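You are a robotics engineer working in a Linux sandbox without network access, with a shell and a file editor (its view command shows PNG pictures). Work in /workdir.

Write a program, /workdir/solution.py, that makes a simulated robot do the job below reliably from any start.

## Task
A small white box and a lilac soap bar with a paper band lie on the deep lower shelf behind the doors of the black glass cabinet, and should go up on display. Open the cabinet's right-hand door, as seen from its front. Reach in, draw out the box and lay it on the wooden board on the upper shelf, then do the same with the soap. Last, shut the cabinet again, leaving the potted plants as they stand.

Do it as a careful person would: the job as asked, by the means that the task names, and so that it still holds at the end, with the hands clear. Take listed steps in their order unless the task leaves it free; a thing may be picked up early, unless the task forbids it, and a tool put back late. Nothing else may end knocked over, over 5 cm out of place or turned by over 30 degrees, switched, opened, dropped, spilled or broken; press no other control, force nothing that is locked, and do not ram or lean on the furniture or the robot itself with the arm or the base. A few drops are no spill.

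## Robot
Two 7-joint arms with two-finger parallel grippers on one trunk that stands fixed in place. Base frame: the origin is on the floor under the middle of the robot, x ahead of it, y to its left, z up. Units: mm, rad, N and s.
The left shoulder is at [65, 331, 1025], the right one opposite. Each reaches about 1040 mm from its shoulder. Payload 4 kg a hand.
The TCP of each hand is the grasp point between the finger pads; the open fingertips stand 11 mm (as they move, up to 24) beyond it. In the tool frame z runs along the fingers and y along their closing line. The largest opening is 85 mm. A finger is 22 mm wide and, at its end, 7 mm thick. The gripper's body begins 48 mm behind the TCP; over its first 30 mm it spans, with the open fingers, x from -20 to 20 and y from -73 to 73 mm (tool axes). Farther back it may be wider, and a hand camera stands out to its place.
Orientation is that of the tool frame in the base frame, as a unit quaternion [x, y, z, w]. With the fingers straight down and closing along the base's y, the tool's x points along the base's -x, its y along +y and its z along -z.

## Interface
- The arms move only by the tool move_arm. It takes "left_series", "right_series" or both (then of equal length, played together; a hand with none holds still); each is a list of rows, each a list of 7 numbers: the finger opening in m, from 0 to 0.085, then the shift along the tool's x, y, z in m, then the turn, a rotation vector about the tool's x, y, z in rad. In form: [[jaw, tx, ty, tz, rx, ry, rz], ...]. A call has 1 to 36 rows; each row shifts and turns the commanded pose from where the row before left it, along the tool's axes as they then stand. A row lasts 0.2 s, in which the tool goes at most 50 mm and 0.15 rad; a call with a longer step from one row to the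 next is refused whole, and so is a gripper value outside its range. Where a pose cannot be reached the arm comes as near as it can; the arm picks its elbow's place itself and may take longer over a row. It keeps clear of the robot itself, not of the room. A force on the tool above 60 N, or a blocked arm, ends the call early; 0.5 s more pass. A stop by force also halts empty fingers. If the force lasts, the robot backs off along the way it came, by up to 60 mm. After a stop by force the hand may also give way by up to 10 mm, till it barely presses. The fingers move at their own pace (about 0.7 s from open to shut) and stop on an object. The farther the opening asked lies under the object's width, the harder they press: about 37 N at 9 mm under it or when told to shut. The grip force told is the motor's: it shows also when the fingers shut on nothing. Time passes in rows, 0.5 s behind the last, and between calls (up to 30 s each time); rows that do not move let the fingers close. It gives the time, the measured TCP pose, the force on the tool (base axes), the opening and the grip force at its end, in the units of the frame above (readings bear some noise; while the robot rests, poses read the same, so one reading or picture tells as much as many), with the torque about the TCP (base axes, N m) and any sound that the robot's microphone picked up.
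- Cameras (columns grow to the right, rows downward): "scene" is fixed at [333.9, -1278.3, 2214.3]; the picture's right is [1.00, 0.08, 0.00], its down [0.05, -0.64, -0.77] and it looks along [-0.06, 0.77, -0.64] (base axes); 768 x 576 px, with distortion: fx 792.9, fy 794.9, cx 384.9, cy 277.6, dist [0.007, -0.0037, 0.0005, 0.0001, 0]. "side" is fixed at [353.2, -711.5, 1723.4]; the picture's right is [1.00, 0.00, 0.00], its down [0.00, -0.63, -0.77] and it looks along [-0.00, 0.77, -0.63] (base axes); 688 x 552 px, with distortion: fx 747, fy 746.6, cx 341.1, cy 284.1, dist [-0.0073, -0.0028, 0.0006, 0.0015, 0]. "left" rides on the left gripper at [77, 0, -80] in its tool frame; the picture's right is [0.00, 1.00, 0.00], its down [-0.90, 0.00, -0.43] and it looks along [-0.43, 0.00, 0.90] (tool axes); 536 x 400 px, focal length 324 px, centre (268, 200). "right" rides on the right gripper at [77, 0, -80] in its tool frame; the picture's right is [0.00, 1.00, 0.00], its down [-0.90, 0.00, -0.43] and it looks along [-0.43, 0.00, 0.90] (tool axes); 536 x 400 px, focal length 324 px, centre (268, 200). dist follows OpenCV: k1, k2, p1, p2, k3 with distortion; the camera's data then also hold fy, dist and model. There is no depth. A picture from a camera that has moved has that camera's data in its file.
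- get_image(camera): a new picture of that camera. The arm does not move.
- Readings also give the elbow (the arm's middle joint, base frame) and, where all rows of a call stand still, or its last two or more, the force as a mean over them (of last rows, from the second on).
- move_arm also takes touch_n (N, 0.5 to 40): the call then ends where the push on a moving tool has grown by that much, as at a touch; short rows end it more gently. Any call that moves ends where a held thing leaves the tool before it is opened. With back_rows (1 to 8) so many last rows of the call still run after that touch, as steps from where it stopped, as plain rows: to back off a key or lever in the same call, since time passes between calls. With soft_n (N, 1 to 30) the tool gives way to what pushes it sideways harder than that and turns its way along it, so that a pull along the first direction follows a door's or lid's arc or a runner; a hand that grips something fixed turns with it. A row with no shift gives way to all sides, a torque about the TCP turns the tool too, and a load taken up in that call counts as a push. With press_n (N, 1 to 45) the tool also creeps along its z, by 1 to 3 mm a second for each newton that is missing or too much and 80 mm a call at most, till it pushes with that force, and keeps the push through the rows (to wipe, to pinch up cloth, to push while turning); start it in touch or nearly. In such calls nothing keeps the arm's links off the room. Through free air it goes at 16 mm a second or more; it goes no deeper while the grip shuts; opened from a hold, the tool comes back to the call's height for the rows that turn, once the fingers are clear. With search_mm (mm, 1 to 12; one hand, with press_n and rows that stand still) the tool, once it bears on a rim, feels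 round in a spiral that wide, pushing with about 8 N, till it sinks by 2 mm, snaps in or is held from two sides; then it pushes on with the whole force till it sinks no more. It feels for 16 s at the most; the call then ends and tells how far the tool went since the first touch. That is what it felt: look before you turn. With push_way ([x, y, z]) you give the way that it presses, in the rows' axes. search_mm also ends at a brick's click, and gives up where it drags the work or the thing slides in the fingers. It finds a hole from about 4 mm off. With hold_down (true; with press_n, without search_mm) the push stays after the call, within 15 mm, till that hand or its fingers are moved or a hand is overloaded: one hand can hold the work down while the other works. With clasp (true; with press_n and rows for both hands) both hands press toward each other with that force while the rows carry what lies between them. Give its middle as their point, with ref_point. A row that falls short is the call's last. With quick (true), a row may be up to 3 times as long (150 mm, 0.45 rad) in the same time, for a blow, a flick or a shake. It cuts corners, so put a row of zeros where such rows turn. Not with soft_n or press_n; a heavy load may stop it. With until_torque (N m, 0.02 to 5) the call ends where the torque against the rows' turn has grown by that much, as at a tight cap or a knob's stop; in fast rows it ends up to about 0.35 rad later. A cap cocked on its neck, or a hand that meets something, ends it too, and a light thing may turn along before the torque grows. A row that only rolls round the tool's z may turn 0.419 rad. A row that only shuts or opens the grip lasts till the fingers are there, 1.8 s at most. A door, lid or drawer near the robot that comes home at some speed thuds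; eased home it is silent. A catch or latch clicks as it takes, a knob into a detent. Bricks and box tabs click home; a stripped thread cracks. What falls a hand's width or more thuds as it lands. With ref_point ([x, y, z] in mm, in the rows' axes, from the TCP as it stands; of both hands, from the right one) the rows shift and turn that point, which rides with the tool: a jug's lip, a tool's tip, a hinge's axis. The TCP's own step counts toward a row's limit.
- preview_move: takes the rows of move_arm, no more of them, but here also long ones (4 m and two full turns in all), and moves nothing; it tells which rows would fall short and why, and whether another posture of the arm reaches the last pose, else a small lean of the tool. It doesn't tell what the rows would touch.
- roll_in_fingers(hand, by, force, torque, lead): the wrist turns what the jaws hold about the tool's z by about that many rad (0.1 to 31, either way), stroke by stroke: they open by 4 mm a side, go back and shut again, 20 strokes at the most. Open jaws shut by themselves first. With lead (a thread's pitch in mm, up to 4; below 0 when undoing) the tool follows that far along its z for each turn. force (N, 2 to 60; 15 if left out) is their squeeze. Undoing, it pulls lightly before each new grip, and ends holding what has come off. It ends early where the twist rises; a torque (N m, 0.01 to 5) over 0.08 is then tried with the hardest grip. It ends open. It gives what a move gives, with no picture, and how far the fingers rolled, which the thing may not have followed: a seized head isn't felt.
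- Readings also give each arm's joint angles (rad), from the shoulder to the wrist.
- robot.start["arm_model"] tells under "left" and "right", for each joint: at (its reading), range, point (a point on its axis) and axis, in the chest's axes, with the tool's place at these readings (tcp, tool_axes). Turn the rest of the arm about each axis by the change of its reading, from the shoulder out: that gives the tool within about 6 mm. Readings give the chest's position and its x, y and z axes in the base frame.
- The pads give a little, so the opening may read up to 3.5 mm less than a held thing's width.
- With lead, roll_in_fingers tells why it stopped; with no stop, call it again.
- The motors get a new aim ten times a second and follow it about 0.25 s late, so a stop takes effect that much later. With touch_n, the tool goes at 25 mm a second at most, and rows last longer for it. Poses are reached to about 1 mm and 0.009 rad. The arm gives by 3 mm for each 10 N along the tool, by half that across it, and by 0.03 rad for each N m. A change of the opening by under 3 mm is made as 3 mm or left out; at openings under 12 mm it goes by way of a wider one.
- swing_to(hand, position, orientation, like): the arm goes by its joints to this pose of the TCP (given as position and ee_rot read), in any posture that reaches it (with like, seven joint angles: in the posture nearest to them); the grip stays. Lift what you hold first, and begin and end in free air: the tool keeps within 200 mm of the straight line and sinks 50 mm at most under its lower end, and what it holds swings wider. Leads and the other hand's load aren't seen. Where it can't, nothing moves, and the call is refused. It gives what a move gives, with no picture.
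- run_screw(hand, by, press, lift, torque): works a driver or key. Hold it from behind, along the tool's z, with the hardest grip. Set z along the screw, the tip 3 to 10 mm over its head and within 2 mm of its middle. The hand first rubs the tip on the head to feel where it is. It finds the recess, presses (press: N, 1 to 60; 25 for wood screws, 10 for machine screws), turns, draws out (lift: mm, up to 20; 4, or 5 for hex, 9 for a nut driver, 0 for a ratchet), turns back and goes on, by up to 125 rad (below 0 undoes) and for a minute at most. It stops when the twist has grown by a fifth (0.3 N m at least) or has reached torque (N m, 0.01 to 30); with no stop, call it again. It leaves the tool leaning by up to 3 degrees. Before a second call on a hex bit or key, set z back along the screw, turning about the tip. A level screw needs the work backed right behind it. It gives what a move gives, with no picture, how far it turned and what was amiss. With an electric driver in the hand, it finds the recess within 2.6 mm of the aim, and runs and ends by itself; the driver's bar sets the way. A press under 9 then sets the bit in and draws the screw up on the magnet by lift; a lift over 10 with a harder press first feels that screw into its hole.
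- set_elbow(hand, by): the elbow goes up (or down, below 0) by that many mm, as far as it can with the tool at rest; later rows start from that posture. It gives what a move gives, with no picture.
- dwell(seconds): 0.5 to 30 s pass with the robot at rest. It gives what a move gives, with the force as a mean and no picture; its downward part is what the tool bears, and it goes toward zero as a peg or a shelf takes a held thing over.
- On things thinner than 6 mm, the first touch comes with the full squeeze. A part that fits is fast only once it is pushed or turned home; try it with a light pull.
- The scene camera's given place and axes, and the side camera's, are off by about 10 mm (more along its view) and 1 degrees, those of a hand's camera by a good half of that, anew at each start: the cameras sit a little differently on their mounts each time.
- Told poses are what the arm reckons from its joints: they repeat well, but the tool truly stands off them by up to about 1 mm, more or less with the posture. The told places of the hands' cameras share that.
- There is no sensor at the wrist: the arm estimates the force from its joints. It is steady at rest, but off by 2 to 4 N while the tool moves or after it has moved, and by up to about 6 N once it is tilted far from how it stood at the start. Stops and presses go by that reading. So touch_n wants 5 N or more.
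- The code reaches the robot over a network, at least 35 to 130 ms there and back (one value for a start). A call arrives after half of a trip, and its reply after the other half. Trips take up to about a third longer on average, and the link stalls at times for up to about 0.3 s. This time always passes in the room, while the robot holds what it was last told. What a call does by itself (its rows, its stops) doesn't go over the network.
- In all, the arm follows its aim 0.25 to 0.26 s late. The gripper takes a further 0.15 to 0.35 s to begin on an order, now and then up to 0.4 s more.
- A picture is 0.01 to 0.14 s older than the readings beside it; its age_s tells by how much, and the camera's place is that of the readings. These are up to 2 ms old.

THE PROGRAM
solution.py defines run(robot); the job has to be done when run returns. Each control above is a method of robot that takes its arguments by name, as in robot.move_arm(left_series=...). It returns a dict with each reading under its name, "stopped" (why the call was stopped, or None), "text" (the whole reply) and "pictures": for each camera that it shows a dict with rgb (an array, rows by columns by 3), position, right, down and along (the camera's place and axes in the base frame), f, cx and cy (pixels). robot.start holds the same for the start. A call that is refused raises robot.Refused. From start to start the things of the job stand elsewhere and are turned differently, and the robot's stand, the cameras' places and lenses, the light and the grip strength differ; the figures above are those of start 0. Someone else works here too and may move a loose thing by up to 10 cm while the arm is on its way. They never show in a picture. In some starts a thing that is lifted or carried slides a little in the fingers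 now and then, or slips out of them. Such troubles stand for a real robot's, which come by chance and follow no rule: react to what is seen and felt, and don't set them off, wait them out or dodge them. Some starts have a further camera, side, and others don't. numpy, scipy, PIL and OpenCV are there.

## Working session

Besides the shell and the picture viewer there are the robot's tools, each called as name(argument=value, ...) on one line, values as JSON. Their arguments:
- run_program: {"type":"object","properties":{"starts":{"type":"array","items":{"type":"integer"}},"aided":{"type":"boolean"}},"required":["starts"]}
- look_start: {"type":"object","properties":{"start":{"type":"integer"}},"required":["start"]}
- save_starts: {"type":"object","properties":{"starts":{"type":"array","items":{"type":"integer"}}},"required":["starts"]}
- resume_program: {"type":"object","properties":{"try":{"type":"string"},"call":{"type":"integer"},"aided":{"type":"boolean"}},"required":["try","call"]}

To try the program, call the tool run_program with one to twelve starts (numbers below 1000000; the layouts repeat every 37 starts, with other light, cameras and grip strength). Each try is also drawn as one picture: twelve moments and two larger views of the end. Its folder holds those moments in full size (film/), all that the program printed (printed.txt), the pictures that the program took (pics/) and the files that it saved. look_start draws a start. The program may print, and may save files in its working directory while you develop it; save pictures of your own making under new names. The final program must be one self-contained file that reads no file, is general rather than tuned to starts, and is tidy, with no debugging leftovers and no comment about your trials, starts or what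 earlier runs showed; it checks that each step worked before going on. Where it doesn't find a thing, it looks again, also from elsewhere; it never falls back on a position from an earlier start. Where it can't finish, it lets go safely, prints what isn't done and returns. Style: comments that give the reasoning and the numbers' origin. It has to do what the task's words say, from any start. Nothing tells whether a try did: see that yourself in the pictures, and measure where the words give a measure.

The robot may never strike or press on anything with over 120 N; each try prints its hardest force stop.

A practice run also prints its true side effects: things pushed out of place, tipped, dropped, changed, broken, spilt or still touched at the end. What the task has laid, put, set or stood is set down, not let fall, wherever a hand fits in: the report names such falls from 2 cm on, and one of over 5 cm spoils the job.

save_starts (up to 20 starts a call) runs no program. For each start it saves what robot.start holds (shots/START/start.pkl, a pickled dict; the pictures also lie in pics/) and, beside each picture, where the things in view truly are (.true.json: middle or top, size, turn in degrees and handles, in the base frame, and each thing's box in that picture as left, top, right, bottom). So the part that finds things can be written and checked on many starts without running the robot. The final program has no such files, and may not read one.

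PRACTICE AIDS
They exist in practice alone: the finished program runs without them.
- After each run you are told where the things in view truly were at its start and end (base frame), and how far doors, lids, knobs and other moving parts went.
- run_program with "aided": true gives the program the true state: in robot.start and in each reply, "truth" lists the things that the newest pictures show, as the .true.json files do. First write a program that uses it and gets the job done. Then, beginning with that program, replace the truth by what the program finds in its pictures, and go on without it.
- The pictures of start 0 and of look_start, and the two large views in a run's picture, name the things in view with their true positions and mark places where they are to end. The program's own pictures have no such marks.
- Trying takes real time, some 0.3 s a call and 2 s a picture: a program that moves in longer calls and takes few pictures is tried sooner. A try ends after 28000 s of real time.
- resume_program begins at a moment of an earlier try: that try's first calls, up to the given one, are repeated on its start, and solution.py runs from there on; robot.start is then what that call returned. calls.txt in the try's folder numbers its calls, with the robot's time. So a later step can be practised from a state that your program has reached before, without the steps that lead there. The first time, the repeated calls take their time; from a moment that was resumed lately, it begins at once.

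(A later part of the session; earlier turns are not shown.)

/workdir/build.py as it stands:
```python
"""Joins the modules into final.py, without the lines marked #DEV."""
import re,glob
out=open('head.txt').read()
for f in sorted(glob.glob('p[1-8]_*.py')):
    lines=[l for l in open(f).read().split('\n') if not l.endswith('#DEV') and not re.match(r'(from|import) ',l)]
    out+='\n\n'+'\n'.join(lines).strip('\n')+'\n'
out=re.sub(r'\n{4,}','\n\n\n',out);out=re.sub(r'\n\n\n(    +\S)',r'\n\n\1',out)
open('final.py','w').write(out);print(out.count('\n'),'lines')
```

```bash
cd /workdir && cat p4_body.py p6_door.py
```

```text
from p3_plan import *

# ---- Moving the robot ------------------------------------------------------------------------------------------------


class Stuck(Exception):
    """A step can't be done."""


class Dropped(Exception):
    """The held thing has left the fingers."""


def thinned(count, most):
    """At most so many numbers below count: the first ones all, the later ones ever more sparsely."""
    return np.unique(np.geomspace(1, count, most).astype(int) - 1) if count else np.zeros(0, int)


class Body:
    """The robot's newest readings, and moves that are checked as they go."""

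    def __init__(self, robot):
        self.robot, self.now, self.rng = robot, robot.start, np.random.default_rng(1)
        self.arms = {hand: Arm(robot.start, hand) for hand in ("left", "right")}
        self.jaw = {hand: float(min(85.0, self.width(hand))) for hand in self.arms}
        # Rows add to the commanded pose, not to the measured one, so that is kept as the aim.
        self.aim = {hand: self.pose(hand) for hand in self.arms}
        self.held, self.stops = None, 0
        self.log = []  #DEV

    def joints(self, hand):
        return np.array(self.now[hand + "_joint angles"], float)

    def pose(self, hand):
        return np.array(self.now[hand + "_position"], float), Rotation.from_quat(self.now[hand + "_ee_rot"]).as_matrix()

    def force(self, hand):
        return np.array(self.now[hand + "_ft_force"], float)

    def width(self, hand):
        return self.now[hand + "_width"]

    def squeeze(self, hand):
        return self.now[hand + "_grasp_force"]

    def balls(self, hand, q=None):
        q = self.joints(hand) if q is None else q
        at, radius = self.arms[hand].balls(q, np.array(HAND_BALLS + finger_balls(self.jaw[hand]), float))
        return at.reshape(-1, 3), np.tile(radius, len(at))

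    def send(self, hand, positions, axes, loaded=False, **options):
        """One call through tool poses; tells why it was stopped, or None.

        A loaded tool is meant to give way; any other that ends off its aim has fallen short, and the aim is set to it."""
        at, tool = self.aim[hand]
        at, tool = np.vstack([at, positions]), np.concatenate([[tool], axes])
        shifts = np.einsum("nji,nj->ni", tool[:-1], np.diff(at, axis=0)) / 1000
        turns = Rotation.from_matrix(tool[:-1].transpose(0, 2, 1) @ tool[1:]).as_rotvec()
        rows = np.c_[np.full(len(shifts), self.jaw[hand] / 1000), shifts, turns]
        before = self.joints(hand)  #DEV
        self.now = self.robot.move_arm(**{hand + "_series": rows.tolist()}, **options)
        self.log.append((hand, before, positions, axes, self.joints(hand), self.now["stopped"], self.pose(hand)))  #DEV
        if self.now["stopped"]: print("STOPPED", self.now["stopped"], self.force(hand))  #DEV
        here, turned = self.pose(hand)
        astray = np.linalg.norm(here - at[-1]) > 2.0 or Rotation.from_matrix(turned.T @ tool[-1]).magnitude() > 0.015
        self.aim[hand] = (here, turned) if self.now["stopped"] or astray and not loaded else (at[-1], tool[-1])
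        if self.held and hand == self.held.hand and not self.holds(hand, self.held.width):
            raise Dropped
        return self.now["stopped"]

    def holds(self, hand, width):
        """Fingers that have lost a thing go slack or shut. The pads give by up to 3.5 mm; a skew thing reads wider."""
        return self.squeeze(hand) > 3 and width - 4 < self.width(hand) < width + 8

    def glide(self, hand, positions, axes, step=20.0, **options):
        """Straight lines through tool poses, step mm in a row."""
        poses = [self.aim[hand]] + list(zip(positions, axes))
        at, tool = map(np.concatenate, zip(*(straight(a, b, step) for a, b in zip(poses, poses[1:]))))
        for i in range(0, len(at), 36):
            if self.send(hand, at[i:i + 36], tool[i:i + 36], **options):
                break
        return self.now["stopped"]

    def shift(self, hand, by, step=20.0, **options):
        return self.glide(hand, [self.aim[hand][0] + by], [self.aim[hand][1]], step, **options)

    def grip(self, hand, opening):
        self.jaw[hand] = float(opening)
        self.now = self.robot.move_arm(**{hand + "_series": [[self.jaw[hand] / 1000] + [0.0] * 6]})
        return self.width(hand)

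    def paced(self, space, line):
        """Postures, one for each row, along a line of postures: slow in tight places and round corners."""
        at, tool = space.arm.pose(line)
        steps = np.diff(line, axis=0)
        turns = Rotation.from_matrix(tool[:-1].transpose(0, 2, 1) @ tool[1:]).magnitude()
        ways = unit(steps * LEVER + 1e-9)
        corners = np.arccos(np.clip((ways[1:] * ways[:-1]).sum(axis=1), -1, 1))
        # A row may go 50 mm and 0.15 rad; about 0.8 of that at the most leaves some slack. The arm lags its aim and so
        # cuts corners, by less where rows are short.
        rows = np.max([np.linalg.norm(np.diff(at, axis=0), axis=1) / np.clip(space.clearance(line[1:]) + 8, 20, 42),
                       turns / 0.115, np.abs(steps).max(axis=1) / 0.14], axis=0)
        rows = np.r_[0, np.cumsum(rows + 0.4 * (np.r_[corners, 0] + np.r_[0, corners]))]
        marks = np.linspace(0, rows[-1], int(rows[-1]) + 2)[1:]
        return np.stack([np.interp(marks, rows, line[:, i]) for i in range(7)], axis=1)

    def back_off(self, space, line):
        """After a stop on a line of postures: go back by three rows, and keep later paths off the spot."""
        arm = space.arm
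        self.stops += 1
        if self.stops > 6:
            raise Stuck("the arms keep being stopped")
        row = int(np.argmin(sweep(line, self.joints(arm.hand))))
        self.glide(arm.hand, *arm.pose(line[row::-1][:4]), 30)
        space.bar_way(line[row], line[min(row + 2, len(line) - 1)], self.joints(arm.hand))

    def follow(self, space, path, by_elbow):
        """Go along a planned path; False where the arm has left it by 60 mm of joint way, or was stopped."""
        arm, hand = space.arm, space.arm.hand
        for part in np.split(np.arange(1, len(path)), np.flatnonzero(np.diff(by_elbow[1:])) + 1):
            if by_elbow[part[0]]:
                rise = arm.elbow(path[part[-1]])[0, 2] - arm.elbow(self.joints(hand))[0, 2]
                # set_elbow ends within 5 mm of the height asked; half of that is added.
                self.now = self.robot.set_elbow(hand=hand, by=float(rise + 2.5 * np.sign(rise)))
                print("   elbow %.0f miss %.0f" % (rise, sweep(self.joints(hand), path[part[-1]])))  #DEV
                if sweep(self.joints(hand), path[part[-1]]) > 60:
                    return False
                continue
            rows = self.paced(space, path[part[0] - 1:part[-1] + 1])
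            while len(rows):
                # Near a joint's limit the elbow may stray, so it is checked more often there.
                count = 24 if arm.easy(np.vstack([self.joints(hand), rows[:24]])).all() else 5
                line = np.vstack([self.joints(hand), rows[:count]])
                if self.glide(hand, *arm.pose(line[1:]), 49):
                    self.back_off(space, line)
                    return False
                if sweep(self.joints(hand), rows[:count][-1]) > 60:
                    print("   rows", len(rows[:count]), "miss %.0f" % sweep(self.joints(hand), rows[:count][-1]), (self.joints(hand) - rows[:count][-1]).round(2), self.joints(hand).round(2))  #DEV
                    return False
                rows = rows[count:]
        return True

    def search(self, space, goals, costs, margin):
        """A path to one of the goals. Where none has the whole margin, a longer search settles for less."""
        free = space.clearance(goals) > -3
        if not free.any():
            return None
        goals, costs = goals[free], None if costs is None else costs[free]
        for share, rounds, loose in ((1.0, 100, False), (0.7, 150, False), (0.7, 300, False), (0.5, 600, True)):
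            search = Search(space, self.joints(space.arm.hand), goals, margin * share, self.rng, costs, loose)
            plan = search.run(rounds)
            if plan:
                print("  path", space.arm.hand, "share", share, "rounds", search.rounds, "cost %.0f" % search.cost, "t %.1f" % self.now["t"])  #DEV
                return plan
            print("  no path", space.arm.hand, "share", share, "goals", len(goals), "ends", search.ends_gaps[:6].min(axis=1).round())  #DEV
        return None

    def travel(self, space, goals, costs=None, margin=30.0):
        """Bring an arm to one of the postures; gives its number, or None where no way is found."""
        for _ in range(8):
            plan = self.search(space, goals, costs, margin)
            if plan is None:
                break
            if self.follow(space, *plan):
                return int(np.argmin(sweep(goals, plan[0][-1])))
        return None

    def able(self, space, q, positions, axes, room):
        """Which postures q (n, 7) can go through the tool poses, off their joint limits and with so much room."""
        if not len(q):
            return np.zeros(0, bool)
        path, follows = space.arm.track(q, positions, axes)
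        good = (follows & space.arm.easy(path)).all(axis=1)
        good[good] = (space.clearance(path[good]) >= room).all(axis=1)
        return good

    def entries(self, space, positions, axes, room):
        """Postures at the first of the tool poses from which the arm can go through the rest."""
        q = space.arm.postures(positions[0], axes[0], 48)
        return q[self.able(space, q, positions, axes, room)]

    def reach(self, space, positions, axes, work=None, room=8.0, margin=22.0):
        """Bring the tool to the beginning of one of several strokes (n, poses), the earlier in the list the better.

        The stroke itself has to leave so much room in the work space. Gives its number, or None. A straight line is taken
        where it will do."""
        if not len(positions):
            return None
        arm, hand, work = space.arm, space.arm.hand, work or space
        here = self.joints(hand)
        ways_in = straight(arm.pose(here), (positions[:, 0], axes[:, 0]), 12)
        lines, follows = arm.track(np.tile(here, (len(positions), 1)), *ways_in)
        direct = (follows & arm.easy(lines)).all(axis=1) & self.able(work, lines[:, -1], positions, axes, room)
        for k in np.flatnonzero(direct):
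            line = np.vstack([here, lines[k]])
            gaps = space.gaps(line)
            if np.all(gaps >= gaps_asked(line, line[[0, -1]], gaps[[0, -1]], 0.7 * margin)):
                if self.follow(space, line, np.zeros(len(line), bool)):
                    return k
                break
        tried = thinned(len(positions), 24)
        goals = [self.entries(work, positions[k], axes[k], room) for k in tried]
        rank = np.repeat(np.arange(len(goals)), [len(q) for q in goals])
        k = self.travel(space, np.concatenate(goals), 300.0 * rank / len(goals), margin)
        return None if k is None else tried[rank[k]]
from p5_sight import *

# ---- The door --------------------------------------------------------------------------------------------------------

OTHER = {"left": "right", "right": "left"}
# The left door's handle stands only 24 mm beside the right one's. So the fingers come at 45 degrees from the right, open
# just 24 mm, over the last 45 mm in a straight line.
BAR_HEADING, BAR_OPENING, BAR_BACK = np.radians(45), 24.0, 45.0
# An arm at work in the cabinet swings its elbow up to about 120 mm beyond the doorway's left side.
ELBOW_ROOM = np.array([[(-2000, -2000, 0), (0, 455, 3000)]], float)


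class Cell(Eyes):
    """Knows where the cabinet stands and how far its door is open, and works the door with the right hand."""

    def __init__(self, robot):
        super().__init__(robot)
        self.cabinet, self.door, self.things, self.first_views = None, 0.0, [], []
        self.case = np.concatenate([CASE, POT_ZONE])
        self.way, self.open_grips, self.bar_offset, self.at_door = None, None, np.zeros(3), False

    def place_cabinet(self, views, anywhere=False):
        """Fit the cabinet to the first views and these; gives the edge samples found, and those that should show, in each."""
        place = None if anywhere else np.r_[self.cabinet.to_base(HANDLE)[:2], self.cabinet.yaw]
        (x, y, yaw), tally = find_cabinet(self.first_views + views, self.rng, place)
        self.cabinet = Frame(*Frame(x, y, yaw).to_base(-HANDLE)[:2], yaw)
        print("cabinet", self.cabinet.origin.round(1), np.degrees(yaw).round(2), tally.tolist())  #DEV
        return tally

    def locate(self):
        """Find the cabinet. Where the hands' cameras see too little of it, roll the hands either way and look again."""
        self.first_views = [self.view(camera, picture) for camera, picture in self.robot.start["pictures"].items()]
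        for roll in (0.7, -0.7, None):
            found, shown = self.place_cabinet([], anywhere=True).T
            near = np.array([view.doubt is HAND_DOUBT for view in self.first_views])
            if found[near].sum() > max(100, 0.65 * shown[near].sum()):
                return
            for hand in self.arms if roll else ():
                at, axes = self.aim[hand]
                self.glide(hand, [at], [axes @ about_z(roll)], 30, touch_n=8)
                self.first_views.append(self.view(hand))
                self.glide(hand, [at], [axes], 30)
        if found.sum() < 0.55 * shown.sum():
            raise Stuck("the cabinet wasn't found")

    def sight_door(self):
        """Measure the door's angle with the right hand's camera; tells whether the door was made out."""
        view, changes = self.view("right"), np.linspace(-0.3, 0.3, 401)
        cameras = view.camera(self.cabinet.origin, self.cabinet.yaw + self.door + changes)
        odds = view.evidence(edges_of(LEAF, 12), *cameras, 0.5)
        # The angle at which the hand left the door stands unless another is clearly better. 0.012 rad are 4 mm at the handle.
        change = changes[np.argmax(odds - 25 * (np.abs(changes) > 0.012))]
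        print("door seen %.1f change %.1f odds %.0f next %.0f" % (np.degrees(self.door), np.degrees(change), odds.max(), odds[np.abs(changes - change) > 0.02].max()))  #DEV
        if odds.max() > 70 and abs(change) > 0.012:
            self.door, self.bar_offset = max(self.door + change, 0.0), np.zeros(3)
        return odds.max() > 70

    def space(self, hand, opening=None, door=None, alone=False, touching=False, overhead=MONSTERA):
        """The room for an arm: alone, without the other arm but for its shoulder; touching, where the fingers are at
        work."""
        at, radius = self.balls(OTHER[hand])
        other = (at[:9], radius[:9]) if alone else (at, radius)
        leaf = self.cabinet.turned(self.door if door is None else door)
        opening = self.jaw[hand] if opening is None else opening
        solids = [(self.cabinet, np.concatenate(boxes)) for boxes in ((STAND, self.case), (ROOM, overhead))] + [(leaf, DOOR)]
        solids += [thing.solid(self.cabinet) for thing in self.things if thing.centre is not None]
        if touching:
            return Space(self.arms[hand], [], other, opening, touchable=solids)
        load = self.held.balls() if self.held and self.held.hand == hand else ()
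        return Space(self.arms[hand], solids + [(leaf, NEAR_HANDLE)], other, opening, load)

    def duck(self, hand):
        """A wrist that starts among the monstera's low leaves goes straight down first, and back if need be."""
        at, radius = self.balls(hand)
        near = box_distance(self.cabinet.from_base(at), MONSTERA[1:2]) - radius < 25
        if near.any():
            space, (position, axes) = self.space(hand, overhead=MONSTERA[:1]), self.aim[hand]
            depth = (at[:, 2] + radius)[near].max() - MONSTERA[1, 0, 2] + 25
            shifts = np.array([(-back, 0, -depth) for back in (0, 20, 40, 70)]) @ self.cabinet.rot.T
            ways_out = straight((position, axes), (position + shifts, np.array([axes] * 4)))
            lines, follows = space.arm.track(np.tile(self.joints(hand), (4, 1)), *ways_out)
            rooms = np.minimum(space.clearance(lines), 30).mean(axis=1) - 100 * ~follows.all(axis=1) - np.arange(4)
            print("duck", hand, depth, rooms)  #DEV
            self.shift(hand, shifts[np.argmax(rooms)], 15)

    def make_way(self, hand, balls, doors, barred=()):
        """Move an idle arm out of the room that the other arm and the door will sweep; if it can, out of barred solids too."""
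        arm, count = self.arms[hand], 16000
        leaves = [(self.cabinet.turned(angle), np.concatenate([DOOR, NEAR_HANDLE])) for angle in doors]
        for more in (barred, barred, (), ()):
            swept = Space(arm, leaves + list(more), balls)
            if swept.clearance(self.joints(hand))[0] > 28:
                return
            # Places to wait are drawn round the present posture and round the one that the arm began in.
            anywhere = self.rng.uniform(arm.easy_low, arm.easy_high, (count, 7))
            known = np.array([self.joints(hand), self.robot.start[hand + "_joint angles"]])[np.arange(count) % 2]
            goals = np.clip(known + (anywhere - known) * self.rng.random((count, 1)), arm.easy_low + 0.1, arm.easy_high - 0.1)
            goals = goals[self.space(hand).clearance(goals) > 30]
            goals = goals[swept.clearance(goals) > 30]
            print('make way', len(goals))  #DEV
            if self.travel(self.space(hand), goals[:400]) is not None:
                return
        raise Stuck(f"the {hand} arm finds no place to wait")

    def bar_pose(self, angle, way, back=0.0):
        """Tool poses that hold the handle's bar 11 mm inside the foremost corner of the pads, or so far back from it.

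        The bar is round, so it can turn in the fingers by a rate of the door's angle, which spares the wrist."""
        pitch, up, rate = np.transpose(way)
        leaf, heading = self.cabinet.turned(angle), np.clip(BAR_HEADING + rate * angle, -1.0, 1.0)
        corner = 24 * np.cos(pitch) + 11 * np.sin(pitch)
        place = HANDLE + self.bar_offset - level(heading) * (corner - 11 + back)[..., None]
        place = place + np.multiply.outer(15 * np.sin(pitch) + 12, [0, 0, 1])
        return leaf.to_base(place), leaf.rot @ aimed(heading, pitch, up)

    def bar_poses(self, angles, back=0.0):
        return map(np.array, zip(*(self.bar_pose(angle, self.way, back) for angle in angles)))

    def door_ways(self, widest, let_go):
        """The widest angle to which the arm can swing the door, with its paths and ways (pitch, camera side, rate).

        Many ways are followed together, 5 degrees at a time. To let go at the end, the hand must be able to back off."""
        arm, grips = self.arms["right"], []
        for pitch in np.radians([0, 20, 35, 45, 55]):
            for up in (1, -1):
                grips += [np.r_[q, pitch, up, 0] for q in arm.postures(*self.bar_pose(0, (pitch, up, 0), BAR_BACK), 36)]
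        grips = np.reshape(grips, (-1, 10))
        space = self.space("right", BAR_OPENING, 0, alone=True)
        grips = grips[arm.easy(grips[:, :7]) & (space.clearance(grips[:, :7]) > 15)]
        if not len(grips):
            raise Stuck("the handle is out of reach")
        grips = grips[self.rng.integers(len(grips), size=2500)]
        paths, ways, best = grips[:, None, :7], grips[:, 7:], None
        ways[:, 2] = self.rng.uniform(-1.8, 0.2, len(ways))
        for angle in np.arange(0, widest + 0.01, np.radians(5)):
            space = self.space("right", 8.0, angle, alone=True, touching=True)
            q, good = arm.refine(paths[:, -1], *self.bar_pose(angle, ways), 8)
            good &= arm.easy(q) & (space.clearance(q) > (20 if angle > 0.2 else 5))
            paths, ways = np.concatenate([paths, q[:, None]], axis=1)[good], ways[good]
            if len(ways) < 4:
                break
            free = np.ones(len(ways), bool)
            if let_go:
                q, free = arm.refine(paths[:, -1], *self.bar_pose(angle, ways, BAR_BACK), 8)
                free &= arm.easy(q) & (space.clearance(q) > 20)
            if free.sum() >= 4:
                best = angle, paths[free], ways[free]
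        if best is None:
            raise Stuck("the door can't be swung from here")
        return best

    def ease(self, axes):
        """Shift the grip point so that the force along these axes of the door dies down."""
        force = self.force("right") @ self.cabinet.turned(self.door).rot * axes
        # The arm gives by 0.15 mm a newton across the tool; up to 3 N are the error of the force reading.
        self.bar_offset = self.bar_offset + 0.15 * (force - np.clip(force, -3, 3))

    def to_bar(self, back, step=15.0, **options):
        return self.glide("right", *self.bar_poses([self.door], back), step, **options)

    def take_handle(self):
        """From just before the handle: look at it, go in and grip its bar, which is 8 mm thick."""
        for _ in range(4):
            self.grip("right", BAR_OPENING)
            if self.door > 0:
                self.sight_door()
            else:
                self.place_cabinet([self.view("right")])
            self.to_bar(BAR_BACK)
            if not self.to_bar(0.0, 5, touch_n=8) and 5 < self.grip("right", 0) < 12:
                print("handle", self.width("right"), self.force("right"))  #DEV
                self.ease([self.door == 0, 1, 1])
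                self.at_door = True
                return
            self.leave_handle()
        raise Stuck("the handle can't be gripped")

    def leave_handle(self):
        self.grip("right", BAR_OPENING)
        self.at_door = False
        self.to_bar(BAR_BACK)

    def swing_part(self, angles, **options):
        """One call along the door's arc; tells whether the door came along."""
        stopped = self.send("right", *self.bar_poses(angles), loaded=True, **options)
        if stopped:
            angles = np.linspace(self.door, angles[-1], 100)
            angles = angles[[np.argmin(np.linalg.norm(next(self.bar_poses(angles)) - self.pose("right")[0], axis=1))]]
        self.door = max(angles[-1], 0.0)
        print("door %.1f" % np.degrees(self.door), (self.force("right") @ self.cabinet.turned(self.door).rot).round(1), self.width("right"), self.bar_offset.round(1), self.now.get("heard"))  #DEV
        return not stopped and self.width("right") > 4

    def swing_door(self, angle, step=3.0):
        """Swing to an angle, step degrees in a row. Where the door doesn't follow, find it again and take a new grip."""
        for _ in range(3):
            angles = np.linspace(self.door, angle, int(np.degrees(abs(angle - self.door)) / step) + 2)[1:]
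            for part in np.array_split(angles, (len(angles) + 7) // 8):
                if not self.swing_part(part):
                    break
                self.ease([0, 1, 1])
            else:
                return
            self.leave_handle()
            self.sight_door()
            self.take_handle()
        raise Stuck("the door doesn't follow the hand")

    def open_door(self, let_go):
        """Open to about a right angle; wider where the right arm is to let go and work past the door itself."""
        for hand in self.arms:
            self.duck(hand)
        widest, paths, ways = self.door_ways(np.radians(100 if let_go else 90), let_go)
        costs = 300 * np.abs(ways[:, 2])
        self.jaw["right"] = BAR_OPENING
        plan = self.search(self.space("right", alone=True), paths[:, 0], costs, 30.0)
        if plan is None:
            raise Stuck("no way to the handle")
        k = np.argmin(sweep(paths[:, 0], plan[0][-1]) + 0.01 * costs)
        swept = self.balls("right", np.vstack([plan[0][::4], paths[k, ::2]]))
        self.make_way("left", swept, np.linspace(0.2, widest, 7), [(self.cabinet, ELBOW_ROOM)] if let_go else [])
        if not self.follow(self.space("right"), *plan) and self.travel(self.space("right"), paths[k, :1]) is None:
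            raise Stuck("no way to the handle")
        self.way, self.open_grips = ways[k], (paths[:, -1], ways)
        print("way", np.degrees(widest), self.way)  #DEV
        self.take_handle()
        # Slowly off the catch, then faster.
        self.swing_door(np.radians(4), 1.0)
        self.swing_door(widest)
        if let_go:
            self.leave_handle()

    def shut_door(self):
        """Ease the door home, harder each time that it isn't seen or heard to be shut, and take the hand away."""
        if not self.at_door:
            q, ways = self.open_grips
            q, good = self.arms["right"].refine(q, *self.bar_pose(self.door, ways, BAR_BACK), 8)
            self.jaw["right"] = BAR_OPENING
            k = self.travel(self.space("right"), q[good])
            if k is None:
                raise Stuck("no way back to the handle")
            self.way = ways[good][k]
            self.take_handle()
        angles = np.linspace(self.door, 0, 12)
        path = self.arms["right"].track(self.joints("right"), *self.bar_poses(angles))[0][0]
        self.make_way("left", self.balls("right", path), angles)
        for push in (10, 18, 28):
            self.swing_door(np.radians(3))
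            # Aim a little beyond the frame, since the arm gives; the touch ends the push.
            self.swing_part(np.radians(np.linspace(2.5, -push / 10, 9)), touch_n=push)
            clicked = "click" in str(self.now.get("heard"))
            self.leave_handle()
            if self.sight_door() and self.door < 0.012 or clicked:
                self.door = 0.0
                positions, axes = self.bar_pose(0.0, np.tile(self.way, (4, 1)), np.array([130.0, 110.0, 90.0, 70.0]))
                self.reach(self.space("right"), positions[:, None], axes[:, None])
                return
            self.take_handle()
        raise Stuck("the door doesn't stay shut")
```

```bash
cd /workdir && python3 build.py && python3 -m py_compile final.py && cp final.py solution.py && wc solution.py && grep -n "DEV\|import " solution.py && awk 'length>128' solution.py | head; mkdir -p old/ctx7 && cp p*_*.py final.py old/ctx7/; python3 -m pyflakes solution.py 2>&1 | head
```

```text
2133 lines
  2133  15525 120386 solution.py
13:from collections import namedtuple
15:import cv2
16:import numpy as np
17:from scipy.spatial.transform import Rotation
python3.13: No module named pyflakes
```

run_program(starts=[114,115,116,117,118,119,120,121,122,123,124,125])

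```text
start 114: the program ran to its end; ended at 178 s after 72 calls; force stops 0; side effects: none; picture: runs/040_start114/film.png
truly, at the start (base frame, mm): glass plant cabinet near door middle [479.0, 2.0, 1047.0], turned to 0.0 degrees (shut 0.0, open 105.0); tape refill box middle [734.0, 50.0, 756.0], turned 0.0 degrees; serving board middle [633.0, -41.0, 1056.0], turned -55.0 degrees; lavender soap middle [727.0, -41.0, 756.0], turned 172.0 degrees; glass plant cabinet far door middle [479.0, 338.0, 1047.0], turned to 0.0 degrees (shut 0.0, open 105.0); tiny pilea middle [584.0, 306.0, 1100.0], turned -45.0 degrees; tiny fern middle [610.0, 426.0, 1107.0], turned 160.0 degrees; tiny fern middle [679.0, 180.0, 1105.0], turned -43.0 degrees
truly, at the end (base frame, mm): glass plant cabinet near door middle [479.0, 2.0, 1047.0], turned to 0.0 degrees (shut 0.0, open 105.0); tape refill box middle [650.0, -74.0, 1076.0], turned -1.0 degrees; serving board middle [633.0, -41.0, 1056.0], turned -54.0 degrees; lavender soap middle [607.0, 2.0, 1076.0], turned 176.0 degrees; glass plant cabinet far door middle [479.0, 338.0, 1047.0], turned to 0.0 degrees (shut 0.0, open 105.0); tiny pilea middle [584.0, 306.0, 1100.0], turned -45.0 degrees; tiny fern middle [610.0, 426.0, 1107.0], turned 160.0 degrees; tiny fern middle [679.0, 180.0, 1105.0], turned -43.0 degrees; tiny pothos middle [603.0, 179.0, 795.0], turned 51.0 degrees
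truly, parts that move: glass plant cabinet near door turns from 0 (shut) to 105 (open) degrees: 0 at the start, 0 to 90 on the way, 0 at the end; glass plant cabinet far door turns from 0 (shut) to 105 (open) degrees: 0 at the start, 0 to 0 on the way, 0 at the end
Done: box and soap lie on the board, and the door is shut.

start 115: the program ran to its end; ended at 242 s after 94 calls; force stops 0; side effects: none; picture: runs/040_start115/film.png
truly, at the start (base frame, mm): glass plant cabinet near door middle [529.0, 152.0, 1047.0], turned to 0.0 degrees (shut 0.0, open 105.0); tape refill box middle [755.0, 214.0, 756.0], turned 158.0 degrees; serving board middle [764.0, 125.0, 1056.0], turned -94.0 degrees; lavender soap middle [770.0, 114.0, 756.0], turned -90.0 degrees; glass plant cabinet far door middle [529.0, 488.0, 1047.0], turned to 0.0 degrees (shut 0.0, open 105.0); tiny pilea middle [633.0, 456.0, 1100.0], turned -45.0 degrees
truly, at the end (base frame, mm): glass plant cabinet near door middle [529.0, 152.0, 1047.0], turned to -0.0 degrees (shut 0.0, open 105.0); tape refill box middle [759.0, 159.0, 1076.0], turned -176.0 degrees; serving board middle [764.0, 125.0, 1056.0], turned -94.0 degrees; lavender soap middle [756.0, 69.0, 1076.0], turned -96.0 degrees; glass plant cabinet far door middle [529.0, 488.0, 1047.0], turned to 0.0 degrees (shut 0.0, open 105.0); tiny pilea middle [633.0, 456.0, 1100.0], turned -45.0 degrees; tiny fern middle [728.0, 330.0, 1105.0], turned -43.0 degrees; tiny pothos middle [652.0, 329.0, 795.0], turned 51.0 degrees
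truly, parts that move: glass plant cabinet near door turns from 0 (shut) to 105 (open) degrees: 0 at the start, 0 to 90.2 on the way, -0 at the end; glass plant cabinet far door turns from 0 (shut) to 105 (open) degrees: 0 at the start, 0 to 0 on the way, 0 at the end
Done: box and soap lie on the board, and the door is shut.

start 116: the program did not end by itself; ended at 17 s after 1 calls; force stops 0; side effects: none; picture: runs/040_start116/film.png
truly, at the start (base frame, mm): glass plant cabinet near door middle [529.0, -48.0, 1047.0], turned to 0.0 degrees (shut 0.0, open 105.0); tape refill box middle [784.0, 19.0, 756.0], turned -50.0 degrees; serving board middle [739.0, -56.0, 1056.0], turned -146.0 degrees; lavender soap middle [785.0, -100.0, 756.0], turned 73.0 degrees; glass plant cabinet far door middle [529.0, 288.0, 1047.0], turned to 0.0 degrees (shut 0.0, open 105.0); tiny pilea middle [657.0, 256.0, 1100.0], turned -45.0 degrees; tiny fern middle [752.0, 130.0, 1105.0], turned -43.0 degrees; tiny fern middle [683.0, 376.0, 1107.0], turned 160.0 degrees
truly, at the end (base frame, mm): glass plant cabinet near door middle [529.0, -48.0, 1047.0], turned to 0.0 degrees (shut 0.0, open 105.0); tape refill box middle [784.0, 19.0, 756.0], turned -50.0 degrees; serving board middle [739.0, -56.0, 1056.0], turned -146.0 degrees; lavender soap middle [785.0, -100.0, 756.0], turned 73.0 degrees; glass plant cabinet far door middle [529.0, 288.0, 1047.0], turned to 0.0 degrees (shut 0.0, open 105.0); tiny pilea middle [657.0, 256.0, 1100.0], turned -45.0 degrees; tiny fern middle [752.0, 130.0, 1105.0], turned -43.0 degrees; tiny fern middle [683.0, 376.0, 1107.0], turned 160.0 degrees
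truly, parts that move: glass plant cabinet near door turns from 0 (shut) to 105 (open) degrees: 0 at the start, 0 to 0 on the way, 0 at the end; glass plant cabinet far door turns from 0 (shut) to 105 (open) degrees: 0 at the start, 0 to 0 on the way, 0 at the end

start 117: the program ran to its end; ended at 328 s after 126 calls; force stops 0; side effects: none; picture: runs/040_start117/film.png
truly, at the start (base frame, mm): glass plant cabinet near door middle [429.0, -248.0, 1047.0], turned to 0.0 degrees (shut 0.0, open 105.0); tape refill box middle [703.0, -193.0, 756.0], turned -40.0 degrees; serving board middle [568.0, -306.0, 1056.0], turned -2.0 degrees; lavender soap middle [685.0, -329.0, 756.0], turned -105.0 degrees; tiny fern middle [545.0, 176.0, 1107.0], turned 160.0 degrees; glass plant cabinet far door middle [429.0, 88.0, 1047.0], turned to 0.0 degrees (shut 0.0, open 105.0); tiny pilea middle [519.0, 56.0, 1100.0], turned -45.0 degrees; tiny fern middle [614.0, -70.0, 1105.0], turned -43.0 degrees
truly, at the end (base frame, mm): glass plant cabinet near door middle [429.0, -248.0, 1047.0], turned to 0.0 degrees (shut 0.0, open 105.0); tape refill box middle [525.0, -330.0, 1076.0], turned -27.0 degrees; serving board middle [568.0, -306.0, 1056.0], turned -2.0 degrees; lavender soap middle [643.0, -290.0, 1076.0], turned -99.0 degrees; glass plant cabinet far door middle [429.0, 88.0, 1047.0], turned to 0.0 degrees (shut 0.0, open 105.0); tiny pilea middle [519.0, 56.0, 1100.0], turned -45.0 degrees; tiny fern middle [614.0, -70.0, 1105.0], turned -43.0 degrees; tiny pothos middle [538.0, -71.0, 795.0], turned 51.0 degrees; tiny fern middle [545.0, 176.0, 1107.0], turned 160.0 degrees
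truly, parts that move: glass plant cabinet near door turns from 0 (shut) to 105 (open) degrees: 0 at the start, 0 to 60.1 on the way, 0 at the end; glass plant cabinet far door turns from 0 (shut) to 105 (open) degrees: 0 at the start, 0 to 0 on the way, 0 at the end
Done: box and soap lie on the board, and the door is shut.

start 118: the program ran to its end; ended at 232 s after 108 calls; force stops 0; side effects: none; picture: runs/040_start118/film.png
truly, at the start (base frame, mm): glass plant cabinet near door middle [549.0, 128.0, 1047.0], turned to 0.0 degrees (shut 0.0, open 105.0); tape refill box middle [702.0, 367.0, 756.0], turned 23.0 degrees; serving board middle [727.0, 157.0, 1056.0], turned 47.0 degrees; lavender soap middle [769.0, 300.0, 756.0], turned 70.0 degrees; tiny pothos middle [499.0, 328.0, 795.0], turned 96.0 degrees; tiny fern middle [476.0, 481.0, 799.0], turned -4.0 degrees
truly, at the end (base frame, mm): glass plant cabinet near door middle [549.0, 128.0, 1047.0], turned to -0.0 degrees (shut 0.0, open 105.0); tape refill box middle [736.0, 226.0, 1076.0], turned 48.0 degrees; serving board middle [727.0, 157.0, 1056.0], turned 47.0 degrees; lavender soap middle [700.0, 129.0, 1076.0], turned 8.0 degrees; glass plant cabinet far door middle [312.0, 365.0, 1047.0], turned to 0.0 degrees (shut 0.0, open 105.0); tiny pilea middle [396.0, 404.0, 1100.0], turned 0.0 degrees; tiny fern middle [553.0, 382.0, 1105.0], turned 2.0 degrees; tiny pothos middle [499.0, 328.0, 795.0], turned 96.0 degrees
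truly, parts that move: glass plant cabinet near door turns from 0 (shut) to 105 (open) degrees: 0 at the start, 0 to 90.6 on the way, -0 at the end; glass plant cabinet far door turns from 0 (shut) to 105 (open) degrees: 0 at the start, 0 to 0 on the way, 0 at the end
Done: box and soap lie on the board, and the door is shut.

start 119: the program ran to its end; ended at 244 s after 102 calls; force stops 0; side effects: none; picture: runs/040_start119/film.png
truly, at the start (base frame, mm): glass plant cabinet near door middle [529.0, 152.0, 1047.0], turned to 0.0 degrees (shut 0.0, open 105.0); tape refill box middle [814.0, 197.0, 756.0], turned -92.0 degrees; serving board middle [767.0, 144.0, 1056.0], turned 158.0 degrees; lavender soap middle [829.0, 80.0, 756.0], turned -160.0 degrees; glass plant cabinet far door middle [529.0, 488.0, 1047.0], turned to 0.0 degrees (shut 0.0, open 105.0)
truly, at the end (base frame, mm): glass plant cabinet near door middle [529.0, 152.0, 1047.0], turned to 0.0 degrees (shut 0.0, open 105.0); tape refill box middle [818.0, 152.0, 1076.0], turned 171.0 degrees; serving board middle [767.0, 144.0, 1056.0], turned 158.0 degrees; lavender soap middle [717.0, 144.0, 1076.0], turned -175.0 degrees; glass plant cabinet far door middle [529.0, 488.0, 1047.0], turned to 0.0 degrees (shut 0.0, open 105.0); golden monstera middle [520.0, 336.0, 1741.0], turned 0.0 degrees; tiny pilea middle [698.0, 456.0, 1100.0], turned -45.0 degrees; tiny fern middle [793.0, 330.0, 1105.0], turned -43.0 degrees
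truly, parts that move: glass plant cabinet near door turns from 0 (shut) to 105 (open) degrees: 0 at the start, 0 to 90 on the way, 0 at the end; glass plant cabinet far door turns from 0 (shut) to 105 (open) degrees: 0 at the start, 0 to 0 on the way, 0 at the end
Done: box and soap lie on the board, and the door is shut.

start 120: the program ran to its end; ended at 242 s after 106 calls; force stops 0; side effects: none; picture: runs/040_start120/film.png
truly, at the start (base frame, mm): glass plant cabinet near door middle [514.0, 163.0, 1047.0], turned to 0.0 degrees (shut 0.0, open 105.0); tape refill box middle [679.0, 387.0, 756.0], turned -72.0 degrees; serving board middle [670.0, 306.0, 1056.0], turned 127.0 degrees; lavender soap middle [784.0, 322.0, 756.0], turned 4.0 degrees; tiny pothos middle [501.0, 400.0, 795.0], turned 96.0 degrees
truly, at the end (base frame, mm): glass plant cabinet near door middle [514.0, 163.0, 1047.0], turned to -0.0 degrees (shut 0.0, open 105.0); tape refill box middle [638.0, 348.0, 1076.0], turned -123.0 degrees; serving board middle [670.0, 306.0, 1056.0], turned 127.0 degrees; lavender soap middle [702.0, 274.0, 1076.0], turned 45.0 degrees; glass plant cabinet far door middle [277.0, 400.0, 1047.0], turned to 0.0 degrees (shut 0.0, open 105.0); tiny pilea middle [398.0, 477.0, 1100.0], turned 0.0 degrees; tiny fern middle [555.0, 455.0, 1105.0], turned 2.0 degrees; tiny pothos middle [501.0, 400.0, 795.0], turned 96.0 degrees
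truly, parts that move: glass plant cabinet near door turns from 0 (shut) to 105 (open) degrees: 0 at the start, 0 to 90 on the way, -0 at the end; glass plant cabinet far door turns from 0 (shut) to 105 (open) degrees: 0 at the start, 0 to 0 on the way, 0 at the end
Done: box and soap lie on the board, and the door is shut.

start 121: the program ran to its end; ended at 276 s after 102 calls; force stops 0; side effects: none; picture: runs/040_start121/film.png
truly, at the start (base frame, mm): glass plant cabinet near door middle [579.0, -98.0, 1047.0], turned to 0.0 degrees (shut 0.0, open 105.0); tape refill box middle [842.0, -50.0, 756.0], turned 0.0 degrees; serving board middle [818.0, -109.0, 1056.0], turned 16.0 degrees; lavender soap middle [809.0, -135.0, 756.0], turned -150.0 degrees; glass plant cabinet far door middle [579.0, 238.0, 1047.0], turned to 0.0 degrees (shut 0.0, open 105.0); tiny pilea middle [692.0, 206.0, 1100.0], turned -45.0 degrees; tiny fern middle [787.0, 80.0, 1105.0], turned -43.0 degrees
truly, at the end (base frame, mm): glass plant cabinet near door middle [579.0, -98.0, 1047.0], turned to 0.0 degrees (shut 0.0, open 105.0); tape refill box middle [838.0, -63.0, 1076.0], turned 15.0 degrees; serving board middle [818.0, -109.0, 1056.0], turned 16.0 degrees; lavender soap middle [769.0, -126.0, 1076.0], turned 177.0 degrees; glass plant cabinet far door middle [579.0, 238.0, 1047.0], turned to 0.0 degrees (shut 0.0, open 105.0); tiny fern middle [719.0, 326.0, 1107.0], turned 160.0 degrees; tiny pilea middle [692.0, 206.0, 1100.0], turned -45.0 degrees; tiny fern middle [787.0, 80.0, 1105.0], turned -43.0 degrees; tiny succulent middle [733.0, 327.0, 778.0], turned 7.0 degrees; tiny pothos middle [711.0, 79.0, 795.0], turned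 51.0 degrees
truly, parts that move: glass plant cabinet near door turns from 0 (shut) to 105 (open) degrees: 0 at the start, 0 to 100.1 on the way, 0 at the end; glass plant cabinet far door turns from 0 (shut) to 105 (open) degrees: 0 at the start, 0 to 0 on the way, 0 at the end
Done: box and soap lie on the board, and the door is shut.

start 122: the program ran to its end; ended at 207 s after 87 calls; force stops 0; side effects: none; picture: runs/040_start122/film.png
truly, at the start (base frame, mm): glass plant cabinet near door middle [529.0, -48.0, 1047.0], turned to 0.0 degrees (shut 0.0, open 105.0); tape refill box middle [775.0, 9.0, 756.0], turned 103.0 degrees; serving board middle [666.0, -85.0, 1056.0], turned -40.0 degrees; lavender soap middle [748.0, -116.0, 756.0], turned -32.0 degrees; glass plant cabinet far door middle [529.0, 288.0, 1047.0], turned to 0.0 degrees (shut 0.0, open 105.0); tiny pilea middle [642.0, 256.0, 1100.0], turned -45.0 degrees; tiny fern middle [737.0, 130.0, 1105.0], turned -43.0 degrees; tiny fern middle [668.0, 376.0, 1107.0], turned 160.0 degrees
truly, at the end (base frame, mm): glass plant cabinet near door middle [529.0, -48.0, 1047.0], turned to 0.0 degrees (shut 0.0, open 105.0); tape refill box middle [690.0, -123.0, 1076.0], turned 178.0 degrees; serving board middle [666.0, -85.0, 1056.0], turned -40.0 degrees; lavender soap middle [647.0, -42.0, 1076.0], turned -23.0 degrees; glass plant cabinet far door middle [529.0, 288.0, 1047.0], turned to 0.0 degrees (shut 0.0, open 105.0); tiny pilea middle [642.0, 256.0, 1100.0], turned -45.0 degrees; tiny fern middle [737.0, 130.0, 1105.0], turned -43.0 degrees; tiny pothos middle [661.0, 129.0, 795.0], turned 51.0 degrees
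truly, parts that move: glass plant cabinet near door turns from 0 (shut) to 105 (open) degrees: 0 at the start, 0 to 90.4 on the way, 0 at the end; glass plant cabinet far door turns from 0 (shut) to 105 (open) degrees: 0 at the start, 0 to 0 on the way, 0 at the end
Done: box and soap lie on the board, and the door is shut.

start 123: the program did not end by itself; ended at 16 s after 1 calls; force stops 0; side effects: none; picture: runs/040_start123/film.png
truly, at the start (base frame, mm): glass plant cabinet near door middle [529.0, -48.0, 1047.0], turned to 0.0 degrees (shut 0.0, open 105.0); tape refill box middle [775.0, -7.0, 756.0], turned 149.0 degrees; serving board middle [637.0, -104.0, 1056.0], turned 86.0 degrees; lavender soap middle [760.0, -122.0, 756.0], turned 48.0 degrees; glass plant cabinet far door middle [529.0, 288.0, 1047.0], turned to 0.0 degrees (shut 0.0, open 105.0); tiny pilea middle [653.0, 256.0, 1100.0], turned -45.0 degrees; tiny fern middle [748.0, 130.0, 1105.0], turned -43.0 degrees
truly, at the end (base frame, mm): glass plant cabinet near door middle [529.0, -48.0, 1047.0], turned to 0.0 degrees (shut 0.0, open 105.0); tape refill box middle [775.0, -7.0, 756.0], turned 149.0 degrees; serving board middle [637.0, -104.0, 1056.0], turned 86.0 degrees; lavender soap middle [760.0, -122.0, 756.0], turned 48.0 degrees; glass plant cabinet far door middle [529.0, 288.0, 1047.0], turned to 0.0 degrees (shut 0.0, open 105.0); tiny pilea middle [653.0, 256.0, 1100.0], turned -45.0 degrees; tiny fern middle [748.0, 130.0, 1105.0], turned -43.0 degrees
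truly, parts that move: glass plant cabinet near door turns from 0 (shut) to 105 (open) degrees: 0 at the start, 0 to 0 on the way, 0 at the end; glass plant cabinet far door turns from 0 (shut) to 105 (open) degrees: 0 at the start, 0 to 0 on the way, 0 at the end

start 124: the program ran to its end; ended at 277 s after 106 calls; force stops 0; side effects: none; picture: runs/040_start124/film.png
truly, at the start (base frame, mm): glass plant cabinet near door middle [529.0, -48.0, 1047.0], turned to 0.0 degrees (shut 0.0, open 105.0); tape refill box middle [821.0, 5.0, 756.0], turned 82.0 degrees; serving board middle [782.0, -49.0, 1056.0], turned 179.0 degrees; lavender soap middle [844.0, -106.0, 756.0], turned 45.0 degrees; glass plant cabinet far door middle [529.0, 288.0, 1047.0], turned to 0.0 degrees (shut 0.0, open 105.0); tiny pilea middle [651.0, 256.0, 1100.0], turned -45.0 degrees; tiny fern middle [746.0, 130.0, 1105.0], turned -43.0 degrees; tiny fern middle [677.0, 376.0, 1107.0], turned 160.0 degrees
truly, at the end (base frame, mm): glass plant cabinet near door middle [529.0, -48.0, 1047.0], turned to -0.0 degrees (shut 0.0, open 105.0); tape refill box middle [821.0, -20.0, 1076.0], turned -4.0 degrees; serving board middle [782.0, -49.0, 1056.0], turned 179.0 degrees; lavender soap middle [717.0, -42.0, 1076.0], turned 88.0 degrees; glass plant cabinet far door middle [529.0, 288.0, 1047.0], turned to 0.0 degrees (shut 0.0, open 105.0); tiny pilea middle [651.0, 256.0, 1100.0], turned -45.0 degrees; tiny fern middle [677.0, 376.0, 1107.0], turned 160.0 degrees; tiny fern middle [746.0, 130.0, 1105.0], turned -43.0 degrees; tiny pothos middle [670.0, 129.0, 795.0], turned 51.0 degrees
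truly, parts that move: glass plant cabinet near door turns from 0 (shut) to 105 (open) degrees: 0 at the start, 0 to 90.3 on the way, -0 at the end; glass plant cabinet far door turns from 0 (shut) to 105 (open) degrees: 0 at the start, 0 to 0 on the way, 0 at the end
Done: box and soap lie on the board, and the door is shut.

start 125: the program ran to its end; ended at 207 s after 91 calls; force stops 0; side effects: none; picture: runs/040_start125/film.png
truly, at the start (base frame, mm): glass plant cabinet near door middle [549.0, 128.0, 1047.0], turned to 0.0 degrees (shut 0.0, open 105.0); tape refill box middle [696.0, 358.0, 756.0], turned -91.0 degrees; serving board middle [701.0, 169.0, 1056.0], turned -128.0 degrees; lavender soap middle [789.0, 297.0, 756.0], turned -88.0 degrees; tiny pothos middle [510.0, 338.0, 795.0], turned 96.0 degrees; stool middle [840.0, -263.0, 223.0], turned 55.0 degrees
truly, at the end (base frame, mm): glass plant cabinet near door middle [549.0, 128.0, 1047.0], turned to -0.0 degrees (shut 0.0, open 105.0); tape refill box middle [692.0, 128.0, 1076.0], turned -164.0 degrees; serving board middle [701.0, 169.0, 1056.0], turned -128.0 degrees; lavender soap middle [720.0, 224.0, 1076.0], turned -73.0 degrees; glass plant cabinet far door middle [312.0, 365.0, 1047.0], turned to 0.0 degrees (shut 0.0, open 105.0); tiny pilea middle [406.0, 415.0, 1100.0], turned 0.0 degrees; tiny fern middle [564.0, 393.0, 1105.0], turned 2.0 degrees; tiny pothos middle [510.0, 338.0, 795.0], turned 96.0 degrees
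truly, parts that move: glass plant cabinet near door turns from 0 (shut) to 105 (open) degrees: 0 at the start, 0 to 90.5 on the way, -0 at the end; glass plant cabinet far door turns from 0 (shut) to 105 (open) degrees: 0 at the start, 0 to 0 on the way, 0 at the end
Done: box and soap lie on the board, and the door is shut.
```

```bash
cd /workdir; for s in 116 123; do ls -la runs/040_start$s runs/040_start$s/*/ | head -40; cat runs/040_start$s/printed.txt; cat runs/040_start$s/calls.txt; done; cat runs/040_start122/calls.txt | head -5; free -m; dmesg 2>/dev/null | tail
```

```text
runs/040_start116:
total 1092
drwxr-xr-x  4 agent agent   4096 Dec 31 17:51 .
drwxr-xr-x 99 agent agent   4096 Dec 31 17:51 ..
-rw-r--r--  1 agent agent     18 Jan  1  1970 calls.txt
drwxr-xr-x  2 agent agent   4096 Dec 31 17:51 film
-rw-r--r--  1 agent agent 973786 Jan  1  1970 film.png
drwxr-xr-x  2 agent agent   4096 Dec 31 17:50 pics
-rw-r--r--  1 agent agent      0 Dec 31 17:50 printed.txt
-rw-r--r--  1 agent agent 120386 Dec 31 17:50 solution.py

runs/040_start116/film/:
total 2960
drwxr-xr-x 2 agent agent   4096 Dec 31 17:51 .
drwxr-xr-x 4 agent agent   4096 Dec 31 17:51 ..
-rw-r--r-- 1 agent agent 250972 Jan  1  1970 00_0s.png
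-rw-r--r-- 1 agent agent 250972 Jan  1  1970 01_0s.png
-rw-r--r-- 1 agent agent 250972 Jan  1  1970 02_0s.png
-rw-r--r-- 1 agent agent 247260 Jan  1  1970 03_17s.png
-rw-r--r-- 1 agent agent 247260 Jan  1  1970 04_17s.png
-rw-r--r-- 1 agent agent 247260 Jan  1  1970 05_17s.png
-rw-r--r-- 1 agent agent 247260 Jan  1  1970 06_17s.png
-rw-r--r-- 1 agent agent 247260 Jan  1  1970 07_17s.png
-rw-r--r-- 1 agent agent 247260 Jan  1  1970 08_17s.png
-rw-r--r-- 1 agent agent 252644 Jan  1  1970 09_17s.png
-rw-r--r-- 1 agent agent 252644 Jan  1  1970 10_17s.png
-rw-r--r-- 1 agent agent 252644 Jan  1  1970 11_17s.png

runs/040_start116/pics/:
total 1736
drwxr-xr-x 2 agent agent   4096 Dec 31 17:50 .
drwxr-xr-x 4 agent agent   4096 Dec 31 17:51 ..
-rw-r--r-- 1 agent agent    195 Jan  1  1970 000_left.json
-rw-r--r-- 1 agent agent 302534 Jan  1  1970 000_left.png
-rw-r--r-- 1 agent agent    195 Jan  1  1970 000_right.json
-rw-r--r-- 1 agent agent 284197 Jan  1  1970 000_right.png
-rw-r--r-- 1 agent agent    272 Jan  1  1970 000_scene.json
-rw-r--r-- 1 agent agent 646643 Jan  1  1970 000_scene.png
-rw-r--r-- 1 agent agent    276 Jan  1  1970 000_side.json
-rw-r--r-- 1 agent agent 514615 Jan  1  1970 000_side.png
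1 16.9 s move_arm
runs/040_start123:
total 1044
drwxr-xr-x  4 agent agent   4096 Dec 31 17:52 .
drwxr-xr-x 99 agent agent   4096 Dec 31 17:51 ..
-rw-r--r--  1 agent agent     18 Jan  1  1970 calls.txt
drwxr-xr-x  2 agent agent   4096 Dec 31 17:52 film
-rw-r--r--  1 agent agent 923726 Jan  1  1970 film.png
drwxr-xr-x  2 agent agent   4096 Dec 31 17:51 pics
-rw-r--r--  1 agent agent      0 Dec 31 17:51 printed.txt
-rw-r--r--  1 agent agent 120386 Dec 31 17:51 solution.py

runs/040_start123/film/:
total 2696
drwxr-xr-x 2 agent agent   4096 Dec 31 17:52 .
drwxr-xr-x 4 agent agent   4096 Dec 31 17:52 ..
-rw-r--r-- 1 agent agent 228338 Jan  1  1970 00_0s.png
-rw-r--r-- 1 agent agent 228338 Jan  1  1970 01_0s.png
-rw-r--r-- 1 agent agent 228338 Jan  1  1970 02_0s.png
-rw-r--r-- 1 agent agent 225413 Jan  1  1970 03_16s.png
-rw-r--r-- 1 agent agent 225413 Jan  1  1970 04_16s.png
-rw-r--r-- 1 agent agent 225413 Jan  1  1970 05_16s.png
-rw-r--r-- 1 agent agent 225413 Jan  1  1970 06_16s.png
-rw-r--r-- 1 agent agent 225413 Jan  1  1970 07_16s.png
-rw-r--r-- 1 agent agent 225413 Jan  1  1970 08_16s.png
-rw-r--r-- 1 agent agent 229132 Jan  1  1970 09_16s.png
-rw-r--r-- 1 agent agent 229132 Jan  1  1970 10_16s.png
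-rw-r--r-- 1 agent agent 229132 Jan  1  1970 11_16s.png

runs/040_start123/pics/:
total 1756
drwxr-xr-x 2 agent agent   4096 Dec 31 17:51 .
drwxr-xr-x 4 agent agent   4096 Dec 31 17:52 ..
-rw-r--r-- 1 agent agent    191 Jan  1  1970 000_left.json
-rw-r--r-- 1 agent agent 279441 Jan  1  1970 000_left.png
-rw-r--r-- 1 agent agent    191 Jan  1  1970 000_right.json
-rw-r--r-- 1 agent agent 360304 Jan  1  1970 000_right.png
-rw-r--r-- 1 agent agent    273 Jan  1  1970 000_scene.json
-rw-r--r-- 1 agent agent 567621 Jan  1  1970 000_scene.png
-rw-r--r-- 1 agent agent    274 Jan  1  1970 000_side.json
-rw-r--r-- 1 agent agent 560961 Jan  1  1970 000_side.png
1 15.5 s move_arm
1 15.7 s move_arm
2 20.4 s move_arm
3 22.0 s move_arm
4 27.4 s move_arm
5 32.9 s move_arm
               total        used        free      shared  buff/cache   available
Mem:            3984         280        3750          13         155        3704
Swap:              0           0           0
```

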